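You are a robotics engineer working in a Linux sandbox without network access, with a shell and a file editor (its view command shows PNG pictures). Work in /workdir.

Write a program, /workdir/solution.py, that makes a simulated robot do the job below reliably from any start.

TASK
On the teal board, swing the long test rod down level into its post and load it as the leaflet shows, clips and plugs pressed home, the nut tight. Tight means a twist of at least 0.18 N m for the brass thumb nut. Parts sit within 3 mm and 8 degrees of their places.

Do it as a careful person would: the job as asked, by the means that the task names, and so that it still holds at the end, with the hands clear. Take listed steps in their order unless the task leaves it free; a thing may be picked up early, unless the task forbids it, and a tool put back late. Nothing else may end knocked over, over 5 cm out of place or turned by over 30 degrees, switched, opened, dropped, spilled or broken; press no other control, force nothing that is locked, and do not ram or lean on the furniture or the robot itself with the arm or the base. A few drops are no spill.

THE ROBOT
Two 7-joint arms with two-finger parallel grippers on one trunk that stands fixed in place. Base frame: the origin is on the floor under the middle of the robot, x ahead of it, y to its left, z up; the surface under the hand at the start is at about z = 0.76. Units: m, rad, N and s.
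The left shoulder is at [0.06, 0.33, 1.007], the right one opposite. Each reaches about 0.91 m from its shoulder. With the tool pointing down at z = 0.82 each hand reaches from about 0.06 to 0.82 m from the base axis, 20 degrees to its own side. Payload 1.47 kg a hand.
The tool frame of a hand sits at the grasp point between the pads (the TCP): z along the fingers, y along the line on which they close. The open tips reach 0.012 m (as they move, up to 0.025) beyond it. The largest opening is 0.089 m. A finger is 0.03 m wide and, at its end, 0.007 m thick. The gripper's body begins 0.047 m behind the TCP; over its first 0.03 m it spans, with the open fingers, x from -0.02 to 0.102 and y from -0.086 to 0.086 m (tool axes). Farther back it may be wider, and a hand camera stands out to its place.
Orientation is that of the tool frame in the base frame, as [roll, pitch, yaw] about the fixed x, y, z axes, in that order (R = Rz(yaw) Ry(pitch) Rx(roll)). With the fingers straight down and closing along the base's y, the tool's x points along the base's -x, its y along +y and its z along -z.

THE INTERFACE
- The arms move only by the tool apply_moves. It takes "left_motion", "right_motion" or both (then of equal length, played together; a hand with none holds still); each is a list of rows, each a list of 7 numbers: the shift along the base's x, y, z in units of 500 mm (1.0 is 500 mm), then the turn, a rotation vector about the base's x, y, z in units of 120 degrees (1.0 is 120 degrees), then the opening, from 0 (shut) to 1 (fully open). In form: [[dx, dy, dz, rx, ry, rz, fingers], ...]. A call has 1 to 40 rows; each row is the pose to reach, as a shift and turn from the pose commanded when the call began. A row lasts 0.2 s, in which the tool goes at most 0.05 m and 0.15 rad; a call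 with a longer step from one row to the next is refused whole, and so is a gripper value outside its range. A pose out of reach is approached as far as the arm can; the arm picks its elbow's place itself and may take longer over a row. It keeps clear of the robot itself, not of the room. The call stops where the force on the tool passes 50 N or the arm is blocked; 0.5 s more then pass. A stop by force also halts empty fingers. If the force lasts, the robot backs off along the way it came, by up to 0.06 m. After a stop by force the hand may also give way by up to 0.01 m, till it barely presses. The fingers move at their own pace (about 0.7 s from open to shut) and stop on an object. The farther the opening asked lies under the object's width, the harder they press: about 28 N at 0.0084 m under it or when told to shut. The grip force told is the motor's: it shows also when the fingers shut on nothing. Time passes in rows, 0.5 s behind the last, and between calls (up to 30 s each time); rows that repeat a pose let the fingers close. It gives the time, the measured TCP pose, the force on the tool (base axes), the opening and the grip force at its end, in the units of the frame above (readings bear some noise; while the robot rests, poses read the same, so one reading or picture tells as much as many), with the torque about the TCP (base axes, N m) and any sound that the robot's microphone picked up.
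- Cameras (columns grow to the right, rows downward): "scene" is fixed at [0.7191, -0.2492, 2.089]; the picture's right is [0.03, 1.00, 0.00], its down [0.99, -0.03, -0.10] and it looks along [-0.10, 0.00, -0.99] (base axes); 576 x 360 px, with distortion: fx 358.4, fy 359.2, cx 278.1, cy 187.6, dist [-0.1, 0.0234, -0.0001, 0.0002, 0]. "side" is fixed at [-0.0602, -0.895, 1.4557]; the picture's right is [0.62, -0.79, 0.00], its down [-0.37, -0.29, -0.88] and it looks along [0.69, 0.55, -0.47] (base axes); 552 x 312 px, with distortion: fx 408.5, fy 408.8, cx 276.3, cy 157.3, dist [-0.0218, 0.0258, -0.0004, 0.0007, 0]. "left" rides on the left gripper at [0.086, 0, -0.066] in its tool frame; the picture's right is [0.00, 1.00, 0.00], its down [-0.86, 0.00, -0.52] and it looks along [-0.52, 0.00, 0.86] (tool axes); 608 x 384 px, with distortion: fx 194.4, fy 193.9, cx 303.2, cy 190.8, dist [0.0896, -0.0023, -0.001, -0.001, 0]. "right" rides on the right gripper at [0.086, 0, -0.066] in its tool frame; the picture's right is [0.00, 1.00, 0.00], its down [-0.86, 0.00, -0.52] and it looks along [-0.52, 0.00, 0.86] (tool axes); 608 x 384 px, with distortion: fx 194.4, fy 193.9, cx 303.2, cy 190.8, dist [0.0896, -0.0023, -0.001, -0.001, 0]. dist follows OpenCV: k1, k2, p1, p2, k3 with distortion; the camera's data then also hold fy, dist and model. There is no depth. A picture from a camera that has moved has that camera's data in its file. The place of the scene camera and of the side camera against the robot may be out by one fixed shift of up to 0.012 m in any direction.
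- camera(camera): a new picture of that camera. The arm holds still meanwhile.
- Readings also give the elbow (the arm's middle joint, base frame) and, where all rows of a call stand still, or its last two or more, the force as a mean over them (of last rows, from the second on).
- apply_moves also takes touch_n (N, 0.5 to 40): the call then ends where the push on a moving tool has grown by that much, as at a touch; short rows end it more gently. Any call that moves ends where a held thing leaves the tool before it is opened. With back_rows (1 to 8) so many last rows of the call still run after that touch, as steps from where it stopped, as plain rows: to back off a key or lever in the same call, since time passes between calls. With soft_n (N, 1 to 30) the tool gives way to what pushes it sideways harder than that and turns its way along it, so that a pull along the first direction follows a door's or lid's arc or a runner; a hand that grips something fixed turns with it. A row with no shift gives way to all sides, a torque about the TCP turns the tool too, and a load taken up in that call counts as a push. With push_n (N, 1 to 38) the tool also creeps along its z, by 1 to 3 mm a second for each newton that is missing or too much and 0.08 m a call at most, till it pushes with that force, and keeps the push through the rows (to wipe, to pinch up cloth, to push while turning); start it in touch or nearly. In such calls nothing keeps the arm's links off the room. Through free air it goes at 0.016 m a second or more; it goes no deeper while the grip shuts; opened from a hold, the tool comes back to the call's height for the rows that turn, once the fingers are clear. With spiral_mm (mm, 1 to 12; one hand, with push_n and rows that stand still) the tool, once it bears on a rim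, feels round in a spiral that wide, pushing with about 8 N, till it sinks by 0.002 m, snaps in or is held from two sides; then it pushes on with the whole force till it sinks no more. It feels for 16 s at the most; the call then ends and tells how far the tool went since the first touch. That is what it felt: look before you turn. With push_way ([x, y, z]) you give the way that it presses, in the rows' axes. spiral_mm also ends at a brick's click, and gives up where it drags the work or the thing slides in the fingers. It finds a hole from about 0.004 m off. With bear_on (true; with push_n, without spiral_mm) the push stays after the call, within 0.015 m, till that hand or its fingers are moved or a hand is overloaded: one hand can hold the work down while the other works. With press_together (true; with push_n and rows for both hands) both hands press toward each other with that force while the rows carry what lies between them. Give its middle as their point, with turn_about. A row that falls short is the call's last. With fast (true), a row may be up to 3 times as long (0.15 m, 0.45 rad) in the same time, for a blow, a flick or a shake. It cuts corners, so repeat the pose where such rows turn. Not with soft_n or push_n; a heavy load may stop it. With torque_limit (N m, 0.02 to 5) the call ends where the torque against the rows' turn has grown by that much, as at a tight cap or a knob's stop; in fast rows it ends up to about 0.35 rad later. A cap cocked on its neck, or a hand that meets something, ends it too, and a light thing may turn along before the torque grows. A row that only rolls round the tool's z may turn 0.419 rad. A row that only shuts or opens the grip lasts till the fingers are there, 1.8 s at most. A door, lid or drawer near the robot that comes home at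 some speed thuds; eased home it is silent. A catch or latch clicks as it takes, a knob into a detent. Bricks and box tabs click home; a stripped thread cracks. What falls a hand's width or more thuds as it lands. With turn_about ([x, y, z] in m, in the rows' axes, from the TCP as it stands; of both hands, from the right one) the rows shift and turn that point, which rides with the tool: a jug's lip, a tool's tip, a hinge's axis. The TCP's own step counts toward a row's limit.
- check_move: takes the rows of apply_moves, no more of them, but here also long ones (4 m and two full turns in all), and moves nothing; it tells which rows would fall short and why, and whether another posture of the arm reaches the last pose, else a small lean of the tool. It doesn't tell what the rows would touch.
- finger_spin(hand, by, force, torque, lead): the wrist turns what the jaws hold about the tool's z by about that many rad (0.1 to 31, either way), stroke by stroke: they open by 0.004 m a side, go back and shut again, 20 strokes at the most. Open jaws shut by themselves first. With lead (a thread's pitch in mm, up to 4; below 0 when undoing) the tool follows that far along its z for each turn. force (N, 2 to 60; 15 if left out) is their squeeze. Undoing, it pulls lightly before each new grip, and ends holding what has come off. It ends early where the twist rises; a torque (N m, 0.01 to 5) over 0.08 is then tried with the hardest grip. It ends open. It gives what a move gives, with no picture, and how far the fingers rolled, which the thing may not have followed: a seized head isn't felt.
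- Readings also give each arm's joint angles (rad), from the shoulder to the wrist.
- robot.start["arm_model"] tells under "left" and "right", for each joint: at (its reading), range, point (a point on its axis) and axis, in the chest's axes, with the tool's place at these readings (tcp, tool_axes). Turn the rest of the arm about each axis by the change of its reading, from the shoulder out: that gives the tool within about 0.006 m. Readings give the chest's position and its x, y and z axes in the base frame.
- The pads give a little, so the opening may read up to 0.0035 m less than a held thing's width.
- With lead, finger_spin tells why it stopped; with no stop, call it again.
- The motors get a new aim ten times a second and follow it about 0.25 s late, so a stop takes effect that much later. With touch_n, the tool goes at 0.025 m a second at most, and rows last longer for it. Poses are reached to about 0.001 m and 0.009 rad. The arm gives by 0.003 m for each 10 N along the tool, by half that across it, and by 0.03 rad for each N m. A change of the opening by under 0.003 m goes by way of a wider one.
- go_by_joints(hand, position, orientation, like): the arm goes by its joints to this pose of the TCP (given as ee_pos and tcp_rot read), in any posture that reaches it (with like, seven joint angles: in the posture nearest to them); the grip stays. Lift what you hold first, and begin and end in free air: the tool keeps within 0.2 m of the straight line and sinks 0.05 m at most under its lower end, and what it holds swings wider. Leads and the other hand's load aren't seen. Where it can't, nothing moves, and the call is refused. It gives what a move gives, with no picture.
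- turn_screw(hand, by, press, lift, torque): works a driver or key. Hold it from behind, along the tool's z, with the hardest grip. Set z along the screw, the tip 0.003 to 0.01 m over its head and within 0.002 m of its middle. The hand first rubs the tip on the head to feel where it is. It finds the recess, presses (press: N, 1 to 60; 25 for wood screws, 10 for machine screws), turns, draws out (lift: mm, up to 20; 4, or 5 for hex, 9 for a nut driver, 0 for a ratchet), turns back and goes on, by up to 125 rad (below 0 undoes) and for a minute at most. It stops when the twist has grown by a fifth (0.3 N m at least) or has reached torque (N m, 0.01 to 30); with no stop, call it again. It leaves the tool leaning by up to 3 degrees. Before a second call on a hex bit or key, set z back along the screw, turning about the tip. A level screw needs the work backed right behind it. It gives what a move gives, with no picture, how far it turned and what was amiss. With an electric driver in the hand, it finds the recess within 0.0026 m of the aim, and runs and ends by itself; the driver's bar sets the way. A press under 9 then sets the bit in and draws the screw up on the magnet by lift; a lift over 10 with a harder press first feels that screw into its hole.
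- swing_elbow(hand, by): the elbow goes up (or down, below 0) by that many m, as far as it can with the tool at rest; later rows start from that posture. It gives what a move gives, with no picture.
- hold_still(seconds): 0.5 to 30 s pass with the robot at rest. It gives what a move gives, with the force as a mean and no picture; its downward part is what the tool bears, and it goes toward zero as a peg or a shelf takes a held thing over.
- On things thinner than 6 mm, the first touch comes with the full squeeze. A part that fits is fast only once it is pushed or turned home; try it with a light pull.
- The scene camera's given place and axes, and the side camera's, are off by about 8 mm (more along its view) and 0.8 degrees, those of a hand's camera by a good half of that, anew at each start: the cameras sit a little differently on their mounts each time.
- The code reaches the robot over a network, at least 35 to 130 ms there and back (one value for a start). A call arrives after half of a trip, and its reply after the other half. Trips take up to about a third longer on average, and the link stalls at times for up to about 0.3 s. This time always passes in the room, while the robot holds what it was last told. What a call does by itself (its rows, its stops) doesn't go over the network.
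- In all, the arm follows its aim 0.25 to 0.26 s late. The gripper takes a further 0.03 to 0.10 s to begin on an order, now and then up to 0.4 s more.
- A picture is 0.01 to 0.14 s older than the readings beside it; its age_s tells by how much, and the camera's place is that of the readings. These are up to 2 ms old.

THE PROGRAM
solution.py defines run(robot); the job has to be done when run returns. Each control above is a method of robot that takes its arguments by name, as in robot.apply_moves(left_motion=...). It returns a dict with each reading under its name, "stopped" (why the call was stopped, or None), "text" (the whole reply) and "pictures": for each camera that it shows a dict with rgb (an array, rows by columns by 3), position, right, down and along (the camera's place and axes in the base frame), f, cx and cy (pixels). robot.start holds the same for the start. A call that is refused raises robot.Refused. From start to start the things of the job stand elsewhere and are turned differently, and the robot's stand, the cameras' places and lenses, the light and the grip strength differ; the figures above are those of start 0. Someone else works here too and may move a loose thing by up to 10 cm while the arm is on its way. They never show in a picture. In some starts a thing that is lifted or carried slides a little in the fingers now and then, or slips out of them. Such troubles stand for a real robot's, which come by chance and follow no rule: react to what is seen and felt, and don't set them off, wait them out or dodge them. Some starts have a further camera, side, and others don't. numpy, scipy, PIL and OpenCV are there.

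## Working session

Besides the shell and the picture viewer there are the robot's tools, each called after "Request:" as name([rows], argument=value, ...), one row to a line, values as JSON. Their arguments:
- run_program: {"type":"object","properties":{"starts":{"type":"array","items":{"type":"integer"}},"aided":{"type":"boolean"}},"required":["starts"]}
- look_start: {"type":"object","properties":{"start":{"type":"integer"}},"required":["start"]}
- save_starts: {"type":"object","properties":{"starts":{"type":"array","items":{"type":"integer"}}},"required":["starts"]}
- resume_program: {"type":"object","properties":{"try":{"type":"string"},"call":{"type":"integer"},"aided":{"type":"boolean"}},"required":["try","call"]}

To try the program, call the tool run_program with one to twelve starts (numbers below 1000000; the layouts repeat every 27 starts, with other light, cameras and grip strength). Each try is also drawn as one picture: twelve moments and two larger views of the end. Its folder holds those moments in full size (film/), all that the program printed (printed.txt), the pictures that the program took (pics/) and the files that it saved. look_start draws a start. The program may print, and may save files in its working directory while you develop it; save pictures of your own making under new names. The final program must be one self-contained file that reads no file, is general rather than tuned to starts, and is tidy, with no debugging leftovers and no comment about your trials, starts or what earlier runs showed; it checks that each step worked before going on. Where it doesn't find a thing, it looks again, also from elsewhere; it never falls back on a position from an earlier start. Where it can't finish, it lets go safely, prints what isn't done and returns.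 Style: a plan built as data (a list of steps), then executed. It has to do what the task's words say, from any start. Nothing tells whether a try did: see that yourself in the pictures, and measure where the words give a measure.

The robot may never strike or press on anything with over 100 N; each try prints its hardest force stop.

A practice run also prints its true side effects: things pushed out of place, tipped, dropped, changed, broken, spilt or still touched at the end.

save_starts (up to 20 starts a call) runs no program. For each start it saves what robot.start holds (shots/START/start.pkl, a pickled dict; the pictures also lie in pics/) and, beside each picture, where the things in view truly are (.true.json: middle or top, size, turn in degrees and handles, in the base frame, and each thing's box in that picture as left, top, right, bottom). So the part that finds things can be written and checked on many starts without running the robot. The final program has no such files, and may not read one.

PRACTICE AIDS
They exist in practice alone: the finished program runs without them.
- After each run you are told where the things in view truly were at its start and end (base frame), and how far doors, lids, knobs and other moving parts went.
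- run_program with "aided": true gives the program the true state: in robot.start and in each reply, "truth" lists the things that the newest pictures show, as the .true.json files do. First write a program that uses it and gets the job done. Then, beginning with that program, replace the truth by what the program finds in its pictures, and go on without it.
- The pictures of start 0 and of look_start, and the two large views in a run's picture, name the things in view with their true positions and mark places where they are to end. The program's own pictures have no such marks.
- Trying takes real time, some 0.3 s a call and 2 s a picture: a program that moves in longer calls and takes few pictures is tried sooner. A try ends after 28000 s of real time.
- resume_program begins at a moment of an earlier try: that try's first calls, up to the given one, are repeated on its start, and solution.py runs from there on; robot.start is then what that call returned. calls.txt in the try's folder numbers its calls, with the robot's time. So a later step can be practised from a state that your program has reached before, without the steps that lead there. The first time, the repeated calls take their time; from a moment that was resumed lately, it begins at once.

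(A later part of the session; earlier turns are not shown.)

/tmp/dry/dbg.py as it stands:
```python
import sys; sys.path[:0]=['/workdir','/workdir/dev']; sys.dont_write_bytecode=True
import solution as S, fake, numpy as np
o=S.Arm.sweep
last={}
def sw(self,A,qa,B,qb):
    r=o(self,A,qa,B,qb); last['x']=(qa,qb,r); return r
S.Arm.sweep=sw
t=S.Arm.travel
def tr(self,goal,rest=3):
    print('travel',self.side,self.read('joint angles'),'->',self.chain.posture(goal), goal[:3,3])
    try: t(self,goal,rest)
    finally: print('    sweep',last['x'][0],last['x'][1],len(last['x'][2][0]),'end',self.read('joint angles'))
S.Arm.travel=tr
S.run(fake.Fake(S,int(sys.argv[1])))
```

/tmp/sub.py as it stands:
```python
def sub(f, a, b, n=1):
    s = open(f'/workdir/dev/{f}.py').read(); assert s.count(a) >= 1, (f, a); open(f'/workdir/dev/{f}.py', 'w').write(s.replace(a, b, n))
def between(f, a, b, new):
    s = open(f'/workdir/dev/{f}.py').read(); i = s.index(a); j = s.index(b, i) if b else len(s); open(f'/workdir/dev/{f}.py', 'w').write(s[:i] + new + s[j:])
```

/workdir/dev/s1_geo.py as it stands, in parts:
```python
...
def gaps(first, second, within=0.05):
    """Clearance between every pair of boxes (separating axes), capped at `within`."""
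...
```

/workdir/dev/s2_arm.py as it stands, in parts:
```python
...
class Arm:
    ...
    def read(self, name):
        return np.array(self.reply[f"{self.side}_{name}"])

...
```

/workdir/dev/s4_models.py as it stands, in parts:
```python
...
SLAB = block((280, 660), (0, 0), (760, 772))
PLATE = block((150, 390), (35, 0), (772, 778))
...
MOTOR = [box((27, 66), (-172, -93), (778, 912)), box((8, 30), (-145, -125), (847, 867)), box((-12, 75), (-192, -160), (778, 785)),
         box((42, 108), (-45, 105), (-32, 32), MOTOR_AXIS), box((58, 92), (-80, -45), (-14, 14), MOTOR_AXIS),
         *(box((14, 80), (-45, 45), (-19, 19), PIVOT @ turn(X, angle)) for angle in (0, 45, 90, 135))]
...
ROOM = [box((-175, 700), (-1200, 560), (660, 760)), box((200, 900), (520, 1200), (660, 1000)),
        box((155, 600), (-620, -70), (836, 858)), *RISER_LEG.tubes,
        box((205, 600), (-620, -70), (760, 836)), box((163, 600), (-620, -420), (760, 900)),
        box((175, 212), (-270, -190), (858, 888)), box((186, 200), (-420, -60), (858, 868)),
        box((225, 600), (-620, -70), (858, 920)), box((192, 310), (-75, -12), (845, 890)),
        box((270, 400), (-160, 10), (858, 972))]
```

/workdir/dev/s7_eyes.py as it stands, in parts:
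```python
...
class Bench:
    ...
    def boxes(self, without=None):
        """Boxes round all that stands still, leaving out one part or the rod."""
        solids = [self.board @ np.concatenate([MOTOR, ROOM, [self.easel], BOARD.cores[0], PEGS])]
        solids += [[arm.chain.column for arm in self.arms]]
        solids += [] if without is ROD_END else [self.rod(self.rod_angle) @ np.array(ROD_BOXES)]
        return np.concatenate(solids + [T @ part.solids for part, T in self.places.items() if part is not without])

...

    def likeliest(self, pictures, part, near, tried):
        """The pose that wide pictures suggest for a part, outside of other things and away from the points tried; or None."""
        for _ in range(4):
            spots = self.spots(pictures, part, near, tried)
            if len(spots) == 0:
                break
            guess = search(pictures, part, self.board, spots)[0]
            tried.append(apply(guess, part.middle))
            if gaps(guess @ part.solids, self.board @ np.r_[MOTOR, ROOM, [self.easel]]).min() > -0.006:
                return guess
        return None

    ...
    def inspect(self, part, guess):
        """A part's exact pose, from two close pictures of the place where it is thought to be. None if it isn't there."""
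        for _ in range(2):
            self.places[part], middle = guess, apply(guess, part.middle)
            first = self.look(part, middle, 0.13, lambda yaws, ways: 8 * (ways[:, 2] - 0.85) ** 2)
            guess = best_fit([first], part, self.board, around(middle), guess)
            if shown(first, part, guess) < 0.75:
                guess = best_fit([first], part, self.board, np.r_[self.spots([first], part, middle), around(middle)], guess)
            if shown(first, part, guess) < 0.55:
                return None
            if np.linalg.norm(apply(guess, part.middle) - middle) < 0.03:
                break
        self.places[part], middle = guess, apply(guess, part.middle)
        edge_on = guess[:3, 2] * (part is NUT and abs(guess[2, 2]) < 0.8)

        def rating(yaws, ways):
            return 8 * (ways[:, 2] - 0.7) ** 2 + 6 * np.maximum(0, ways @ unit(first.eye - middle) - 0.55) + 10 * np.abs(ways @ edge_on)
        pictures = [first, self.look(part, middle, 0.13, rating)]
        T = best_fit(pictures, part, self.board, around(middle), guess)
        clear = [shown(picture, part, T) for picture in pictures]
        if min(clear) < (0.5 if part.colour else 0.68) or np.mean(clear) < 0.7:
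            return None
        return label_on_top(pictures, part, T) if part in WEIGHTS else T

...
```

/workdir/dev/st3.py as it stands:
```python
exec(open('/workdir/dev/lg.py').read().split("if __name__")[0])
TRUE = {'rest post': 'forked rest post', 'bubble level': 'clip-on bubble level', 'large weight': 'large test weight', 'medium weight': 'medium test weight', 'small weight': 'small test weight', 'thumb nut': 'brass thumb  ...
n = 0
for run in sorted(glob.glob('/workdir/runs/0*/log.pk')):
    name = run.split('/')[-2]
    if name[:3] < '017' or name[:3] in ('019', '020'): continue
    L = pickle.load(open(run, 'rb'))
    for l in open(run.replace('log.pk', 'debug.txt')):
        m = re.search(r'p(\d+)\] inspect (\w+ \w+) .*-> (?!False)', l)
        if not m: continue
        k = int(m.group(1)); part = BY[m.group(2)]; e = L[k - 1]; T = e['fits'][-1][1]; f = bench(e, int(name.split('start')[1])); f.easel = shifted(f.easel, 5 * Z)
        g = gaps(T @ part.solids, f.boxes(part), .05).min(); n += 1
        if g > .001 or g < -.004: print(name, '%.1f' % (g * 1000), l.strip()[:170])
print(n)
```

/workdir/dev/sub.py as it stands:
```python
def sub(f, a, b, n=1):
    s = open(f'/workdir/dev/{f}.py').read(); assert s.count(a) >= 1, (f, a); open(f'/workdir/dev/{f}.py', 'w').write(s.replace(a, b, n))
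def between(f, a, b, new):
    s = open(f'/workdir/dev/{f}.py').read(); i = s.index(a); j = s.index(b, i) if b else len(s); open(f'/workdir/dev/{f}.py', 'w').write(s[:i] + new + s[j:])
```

```bash
cd /workdir; cat > /tmp/e4.py <<'EOF'
exec(open('/workdir/dev/sub.py').read())
sub('s7_eyes', '''    def likeliest(self''', '''    def possible(self, part, T):
        """Whether a part in this pose rests on something and lies inside nothing."""
        solids, fixed = T @ part.solids, self.board @ np.r_[MOTOR, ROOM, [self.easel, SLAB, PLATE]]
        return gaps(solids, fixed).min() > -0.009 and gaps(solids, self.boxes(part)).min() < 0.006

    def likeliest(self''')
sub('s7_eyes', '''if gaps(guess @ part.solids, self.board @ np.r_[MOTOR, ROOM, [self.easel]]).min() > -0.006:''', 'if self.possible(part, guess):')
sub('s7_eyes', '''for a part, outside of other things and away from the points tried; or None''', 'for a part, away from the points tried; or None')
sub('s7_eyes', '''or np.mean(clear) < 0.7:''', 'or np.mean(clear) < 0.7 or not self.possible(part, T):')
EOF
python3 /tmp/e4.py; sed -i 's/f.easel = shifted(f.easel, 5 \* Z)//; s/if g > .001 or g < -.004:/if not f.possible(part, T):/' dev/st3.py; python3 dev/st3.py
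```

```text
017_start159 -15.9 [332 #132 p33] inspect weight saddle [ 48.  61. 790.] tilt 93 -> [ 49.  59. 779.] tilt 86 0.96,0.92 TRUE-est [-91.6 266.4  27.8] tilt -86
023_start208 -14.3 [531 #216 p40] inspect weight saddle [130.  71. 789.] tilt 90 -> [198. 152. 805.] tilt 83 0.93,0.73 TRUE-est [-33.  -79.9 -29.9] tilt +26
504
```

```bash
cd /workdir; wc -l dev/s*.py dev/dbg.py; cat dev/build.sh
```

```text
   133 dev/s1_geo.py
   325 dev/s2_arm.py
   278 dev/s3_vis.py
    45 dev/s4_models.py
    76 dev/s5_parts.py
   274 dev/s6_find.py
   292 dev/s7_eyes.py
   326 dev/s8_grasp.py
   331 dev/s9_work.py
  2072 dev/sol_017.py
  2108 dev/sol_018.py
  2120 dev/sol_021.py
  2165 dev/sol_023.py
    14 dev/st1.py
    10 dev/st2.py
    14 dev/st3.py
     4 dev/sub.py
    87 dev/dbg.py
 10674 total
#!/bin/bash
# build.sh [dbg [extra python line]]
cd /workdir; cat dev/s[1-9]_*.py > solution.py
if [ "$1" = dbg ]; then cat dev/dbg.py >> solution.py; echo "$2" >> solution.py; fi
python3 -B -c "import solution" && wc -l solution.py
```

```bash
cd /workdir; cat dev/s9_work.py
```

```text
# ---------------------------------------------------------------- doing the work

class Fitter(Bench):
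    """The steps of the job. Each looks first at how things stand, so any of them can be tried again."""

    def is_home(self, part, T, above=0.0):
        """Whether a part is in its place, or no more than a given height straight above it."""
        home = self.board @ part.seat
        distance, angle = part.differ(T, shifted(home, Z * np.clip(T[2, 3] - home[2, 3], -0.002, above)))
        return distance < 0.0025 and angle < (12 if above else 7)

    def back_off(self, arm, opening, way):
        arm.fingers(opening)
        arm.hold = None
        arm.straight(shifted(arm.tool, 0.04 * way), rest=2, touch_n=15)

    def confirm(self, arm, part):
        """Make sure that a part still lies where it was found."""
        picture = self.picture(arm, part)
        T = sharpen([picture], part, self.places[part], (0.001,) * 3 + (0.02,) * 3)
        if picture.sees(apply(T, part.shape.hull)).mean() > 0.4 and shown(picture, part, T) < 0.4:
            raise Trouble(f"the {part.name} is no longer where it was")

    def approach(self, arm, tool, width, part=None, leeway=0.0035):
        """Bring the open fingers round something, and shut them on it."""
        self.park(self.other(arm))
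        arm.prepare(width + 2 * FINGER_PLAY)
        arm.travel(tool @ pose([0, 0, -0.05]))
        try:
            if part:
                self.confirm(arm, part)
            arm.settle(tool @ pose([0, 0, -0.05]), 0.5 * MM)
            if arm.straight(tool, rest=3, touch_n=4) is None:
                arm.settle(tool)
            if part:
                self.confirm(arm, part)
            if apart(arm.tool, tool)[0] > 0.003:
                arm.failures.append(tool)
                raise Trouble("something is in the fingers' way")
            arm.fingers(0)
            if not -leeway < arm.opening - width < 0.0035:
                arm.failures.append(tool)
                raise Trouble(f"the fingers shut to {arm.opening / MM:.0f} mm instead of {width / MM:.0f}")
        except Trouble:
            self.back_off(arm, width + 2 * FINGER_PLAY, -tool[:3, 2])
            raise

    def pick(self, part, arm, grasp):
        self.approach(arm, self.places[part] @ grasp.tool, grasp.width, part, 0.7 * grasp.width if grasp.rough else 0.0035)
        start, planned = self.places.pop(part), inverse(grasp.tool) @ pose(grasp.tool[:3, 3])
        miss = offset(planned, inverse(arm.tool) @ start @ pose(grasp.tool[:3, 3]))
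        T = nudged(planned, miss * [1, 0, 1, 0, 1, 0]) @ pose(-grasp.tool[:3, 3])
        arm.hold = Hold(part, T, arm.opening if grasp.rough else grasp.width, grasp.rough)
        self.rise(arm, 0.022 + part.entry * (part.differ(start, self.board @ part.seat)[0] < part.entry), 0.005)
        self.check_hold(arm)

    def rise(self, arm, most, step):
        """Go straight up, as far as there is room."""
        hand, boxes = arm.tool @ hand_boxes(arm.opening), self.boxes()
        least = min(MM, gaps(hand, boxes).min())
        heights = itertools.takewhile(lambda h: gaps(shifted(hand, h * Z), boxes).min() >= least, np.arange(0.006, most + MM, 0.004))
        arm.straight(shifted(arm.tool, max(heights, default=0.004) * Z), step=step, rest=2)

    def still_held(self, arm):
        """Raise if the part has turned to another width in the fingers, or has left them and must lie somewhere below."""
        hold = arm.hold
        if arm.emptied:
            below, arm.hold = resting(hold.part, self.board, (arm.tool @ hold.T)[None])[0], None
            arm.fingers(hold.width)
            self.rise(arm, 0.07, 0.02)
            self.places[hold.part] = below
            raise Trouble(f"the {hold.part.name} slipped out of the fingers")
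        if abs(arm.opening - hold.width) > 0.005 and not hold.rough:
            hold.width, hold.rough = arm.opening, True
            raise Trouble(f"the {hold.part.name} has turned in the fingers")

    def carry(self, arm, tool):
        """Take the held part to a tool pose, slowly and low over the board, so that it could not fall far."""
        try:
            arm.travel(tool, preferred=functools.partial(low_route, arm, self.board))
        finally:
            self.still_held(arm)

    def check_hold(self, arm):
        """See how the part sits between the pads now; returns how far it is from where it was thought to be."""
        self.still_held(arm)
        if arm.hold.rough:
            return 0.0
        part, picture = arm.hold.part, self.picture(arm)
        expected = picture.carrier @ arm.hold.T
        T = fit_in_hand(picture, part, expected)
        if shown(picture, part, T) < 0.4:
            return 0.0
        arm.hold.T = inverse(picture.carrier) @ T
        return np.linalg.norm(apply(T, part.shape.hull) - apply(expected, part.shape.hull), axis=1).max()

    def hover(self, arm, goal, height):
        """Bring the held part to a height above a goal pose; returns the tool's pose for the goal itself."""
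        for _ in range(4):
            tool = goal @ inverse(arm.hold.T)
            above = shifted(tool, height * Z)
            distance, angle = apart(arm.tool, above)
            if distance > 0.006 or angle > 6:
                if gaps(shifted(tool, (arm.hold.part.proud + 0.004) * Z) @ hand_boxes(arm.opening), self.boxes()).min() < 0:
                    raise Trouble(f"the {arm.hold.part.name} sits badly in the fingers")
                self.carry(arm, above)
            arm.settle(above)
            if self.check_hold(arm) < 0.0015:
                tool = goal @ inverse(arm.hold.T)
                arm.settle(shifted(tool, height * Z))
                return tool
        raise Trouble(f"the {arm.hold.part.name} does not stay put in the fingers")

    def lower(self, arm, depth):
        """Go straight down to a height, or till the touch."""
        arm.straight(shifted(arm.tool, Z * (depth - arm.tool[2, 3])), step=0.005, rest=2, touch_n=3)
        self.still_held(arm)

    def let_go(self, arm):
        part, T = arm.hold.part, arm.tool @ arm.hold.T
        self.back_off(arm, arm.opening + 2 * FINGER_PLAY, Z)
        self.places[part] = T

    def set_down(self, arm, goal):
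        self.lower(arm, self.hover(arm, goal, 0.02 if arm.hold.rough else 0.012)[2, 3] - 0.003)
        self.let_go(arm)

    def put_aside(self, arm):
        """Put down what a hand holds, however it sits in the fingers."""
        self.still_held(arm)
        part, boxes = arm.hold.part, self.boxes()
        turns = part.rests + [pose(R=(arm.tool @ arm.hold.T)[:3, :3])]
        stops = [(3.0 * (T is turns[-1]), stop) for spot in free_spots(self.board, boxes) for T in turns
                 for stop in alike(part, put_down(part, self.board, spot, [T]))]
        options = [(cost + lean_cost((stop @ inverse(arm.hold.T))[2, 2]), [shifted(stop, 0.012 * Z) @ inverse(arm.hold.T)]) for cost, stop in stops]
        self.carry(arm, choose([arm], options, arm.hold.width, boxes)[1][0])
        self.lower(arm, arm.tool[2, 3] - 0.02)
        self.let_go(arm)

    def insert(self, arm, goal):
        """Put the held part into its place, feeling for the way in, and press it as far home as this grip allows.

        Returns whether it was heard to snap in.
        """
        part, clicks = arm.hold.part, arm.clicks
        for aside in (0.0, 0.004, -0.004):
            tool = self.hover(arm, shifted(goal, -part.proud * Z), part.entry + 0.007)
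            if aside:
                arm.settle(shifted(arm.tool, aside * unit(np.cross(tool[:3, 1], Z))))
            self.lower(arm, tool[2, 3] + part.proud - 0.002)
            if arm.tool[2, 3] - tool[2, 3] > part.proud + 0.0025 and arm.clicks == clicks:
                arm.push(12, spiral_mm=4)
                self.still_held(arm)
            if arm.tool[2, 3] - tool[2, 3] < max(part.proud + 0.003, part.entry / 2) or arm.clicks > clicks:
                break
            arm.straight(shifted(arm.tool, Z * (tool[2, 3] + part.entry + 0.007 - arm.tool[2, 3])), rest=2)
        else:
            raise Trouble(f"the {part.name} does not go in")
        if part.push and not part.proud:
            arm.push(part.push, 1.6)
        self.let_go(arm)
        return arm.clicks > clicks

    def seen_in_seat(self, arm, part, heights):
        """Whether a picture from where the hand is shows a part in its place, or at one of these heights above it."""
        picture = self.picture(arm, part)
        T = in_seat([picture], part, self.board, heights)
        if shown(picture, part, T) < 0.6:
            return False
        self.places[part] = T
        return True

    def press(self, part):
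        """Press a part home from above with shut fingers."""
        top = apply(self.board @ part.seat, [0, 0, part.shape.hull[:, 2].max()])
        options = [((lean / 15) ** 2, [pose(top + 0.012 * Z) @ attitude(yaw, lean) @ pose([0, 0, -tip_reach(0)])])
                   for yaw in range(0, 360, 15) for lean in (0, 8, -8, 16, -16)]
        arm, (tool,) = choose(self.arms, options, 0.0, self.boxes(part), 0.0)
        self.park(self.other(arm))
        arm.prepare(0.0)
        arm.travel(shifted(tool, 0.01 * Z))
        clicks = arm.clicks
        arm.straight(shifted(tool, -0.014 * Z), step=0.005, rest=2, touch_n=4)
        arm.push(part.push, 4.0)
        tips = apply(arm.tool, [[x, 0, tip_reach(0)] for x in (-0.01, 0.01)])
        arm.straight(shifted(arm.tool, 0.04 * Z), rest=2)
        if arm.clicks == clicks and abs(tips[:, 2].min() - top[2]) > 0.002:
            raise Trouble(f"the {part.name} is not pressed home")
        if not self.seen_in_seat(arm, part, [0.0]) and not self.is_home(part, self.find(part)):
            raise Trouble(f"the {part.name} has not stayed in its place")

    def fit(self, part):
        """Bring a part to its place, by way of fresh grips where one won't do, and see that it is home."""
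        play, snapped = (part.entry - 0.003 if part.push or part.proud else 0.0), False
        for _ in range(7):
            if self.is_home(part, self.find(part), play):
                break
            carry, direct = plan_move(self.arms, part, self.places[part], self.board, self.boxes(part))
            if carry is None:
                raise Trouble(f"no hand can get at the {part.name}")
            self.pick(part, carry.arm, carry.grasp)
            if not direct:
                self.set_down(carry.arm, carry.goal)
                continue
            snapped = self.insert(carry.arm, carry.goal)
            if self.seen_in_seat(carry.arm, part, [0.0] if snapped else np.arange(0, play + MM, MM)):
                break
        else:
            raise Trouble(f"the {part.name} is not in its place")
        if part.push and (part.proud or not snapped):
            self.press(part)

    def see_rod(self):
        tip = apply(self.rod(self.rod_angle), [0, 0.27, 0])
        for distance in (0.13, 0.25):
            angle = self.measure_rod(self.look(ROD_END, tip, distance, lambda yaws, ways: 6 * (1 + ways[:, 0])))
            if angle is not None:
                self.rod_angle = angle
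                return angle
        raise Trouble("the rod's end is not in view")

    def lead_rod(self, start):
        """Take the rod beyond the post, lead it down its arc and press it in; or, if no arm can, lead it most of the way."""
        def tools(grip, first, last, count):
            return [self.rod(angle) @ grip for angle in np.linspace(first, last, count)]
        options = [(2 * lean_cost(grip[2, 2]) + 3 * bool(end), tools(grip, start, end, 6)) for grip, end in rod_grips(start)]
        arm, chosen = choose(self.arms, options, ROD_WIDTH, self.boxes(ROD_END))
        grip = inverse(self.rod(start)) @ chosen[0]
        self.approach(arm, chosen[0], ROD_WIDTH)
        stopped = arm.follow(tools(grip, start, min(start, OVER_POST), 24), rest=2, soft_n=15)
        if not stopped and np.allclose(chosen[-1], self.rod(0) @ grip):
            arm.follow(tools(grip, min(start, OVER_POST), -0.8, 10), rest=2, touch_n=8)
            if apart(arm.tool, chosen[-1])[0] < 0.012:
                arm.push(10, 1.6)
        self.rod_angle = min(np.arange(0, 60, 0.5), key=lambda angle: apart(self.rod(angle) @ grip, arm.tool)[0])
        self.back_off(arm, ROD_WIDTH + 2 * FINGER_PLAY, -arm.tool[:3, 2])

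    def swing_rod(self):
        angle = self.see_rod()
        for _ in range(3):
            self.lead_rod(angle)
            angle = self.see_rod()
            if abs(angle) <= 0.5:
                self.rod_angle = 0.0
                return
        raise Trouble("the rod is not level in its post")

    def resists(self, arm, torque):
        """Whether the thing between the open fingers bears this twist when they turn it on with their hardest grip."""
        opening, back = arm.order, np.outer(np.arange(1, 9) / 10, np.r_[0, 0, 0, Z])
        arm.rows(back[[3, 7, 7]])
        arm.fingers(0)
        stopped = arm.rows(-back, torque_limit=torque)
        arm.fingers(opening)
        return "torque" in (stopped or "")

    def tighten_nut(self):
        """Take the nut squarely from above and run it down the pin till it is tight."""
        if not self.is_home(NUT, self.places.get(NUT, np.eye(4)), NUT.entry - 0.003):
            self.fit(NUT)
        width = NUT.holds[0][1] * MM
        lowest = apply(self.board @ NUT.seat, Z * (0.0055 + tip_reach(width)))
        first = lowest + Z * np.clip(self.places[NUT][2, 3] - NUT.seat[2, 3], 0, NUT.proud)
        arm, (tool,) = choose(self.arms, [(0.0, [pose(first) @ attitude(yaw)]) for yaw in range(0, 360, 15)], width, self.boxes(NUT))
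        self.approach(arm, tool, width)
        arm.push(6)
        arm.order, tight = width + 2 * FINGER_PLAY, 0
        for _ in range(7):
            arm.reply = self.robot.finger_spin(hand=arm.side, by=8 if tight else 20, force=15, torque=NUT_TORQUE, lead=NUT_PITCH)
            arm.straight(pose([*lowest[:2], max(lowest[2], arm.tool[2, 3])], arm.tool[:3, :3]), rest=2)
            tight = tight + 1 if self.resists(arm, TIGHT) else 0
            if tight == 2:
                break
        self.back_off(arm, arm.order, Z)
        self.places[NUT] = self.board @ NUT.seat
        if not self.is_home(NUT, self.find(NUT)) or tight < 2:
            raise Trouble("the nut is not tight on the weights")

    def clear_hands(self):
        for arm in self.arms:
            if arm.hold:
                with contextlib.suppress(Trouble):
                    self.put_aside(arm)
            if arm.hold:
                self.lower(arm, TABLE)
                self.let_go(arm)

    def withdraw(self):
        for arm in sorted(self.arms, key=lambda arm: arm.tool[2, 3]):
            self.park(arm)


NUT_TORQUE, TIGHT, NUT_PITCH = 0.3, 0.21, 1.25
TRIES = 10
PLAN = [("find the board and the parts", Fitter.survey),
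        ("press the rest post into its socket", Fitter.fit, POST),
        ("swing the rod down into the post", Fitter.swing_rod),
        ("clip the bubble level onto the rod", Fitter.fit, LEVEL),
        ("clip the saddle onto the rod's end", Fitter.fit, SADDLE),
        ("put the large weight on the saddle", Fitter.fit, LARGE),
        ("put the medium weight on it", Fitter.fit, MEDIUM),
        ("put the small weight on it", Fitter.fit, SMALL),
        ("put the thumb nut on the pin", Fitter.fit, NUT),
        ("tighten the thumb nut", Fitter.tighten_nut),
        ("press the power plug into its socket", Fitter.fit, PLUG),
        ("take the hands clear", Fitter.withdraw)]


def attempt(fitter, title, step, *arguments):
    for _ in range(TRIES):
        try:
            step(fitter, *arguments)
            print("done:", title)
            return True
        except (Trouble, fitter.robot.Refused) as trouble:
            print(f"trouble ({title}): {trouble}")
            with contextlib.suppress(Trouble):
                fitter.clear_hands()
    return False


def run(robot):
    fitter = Fitter(robot)
    for i, step in enumerate(PLAN):
        if not attempt(fitter, *step):
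            print("NOT DONE:", "; ".join(title for title, *_ in PLAN[i:-1]) or step[0])
            if fitter.board is not None:
                attempt(fitter, *PLAN[-1])
            return
```

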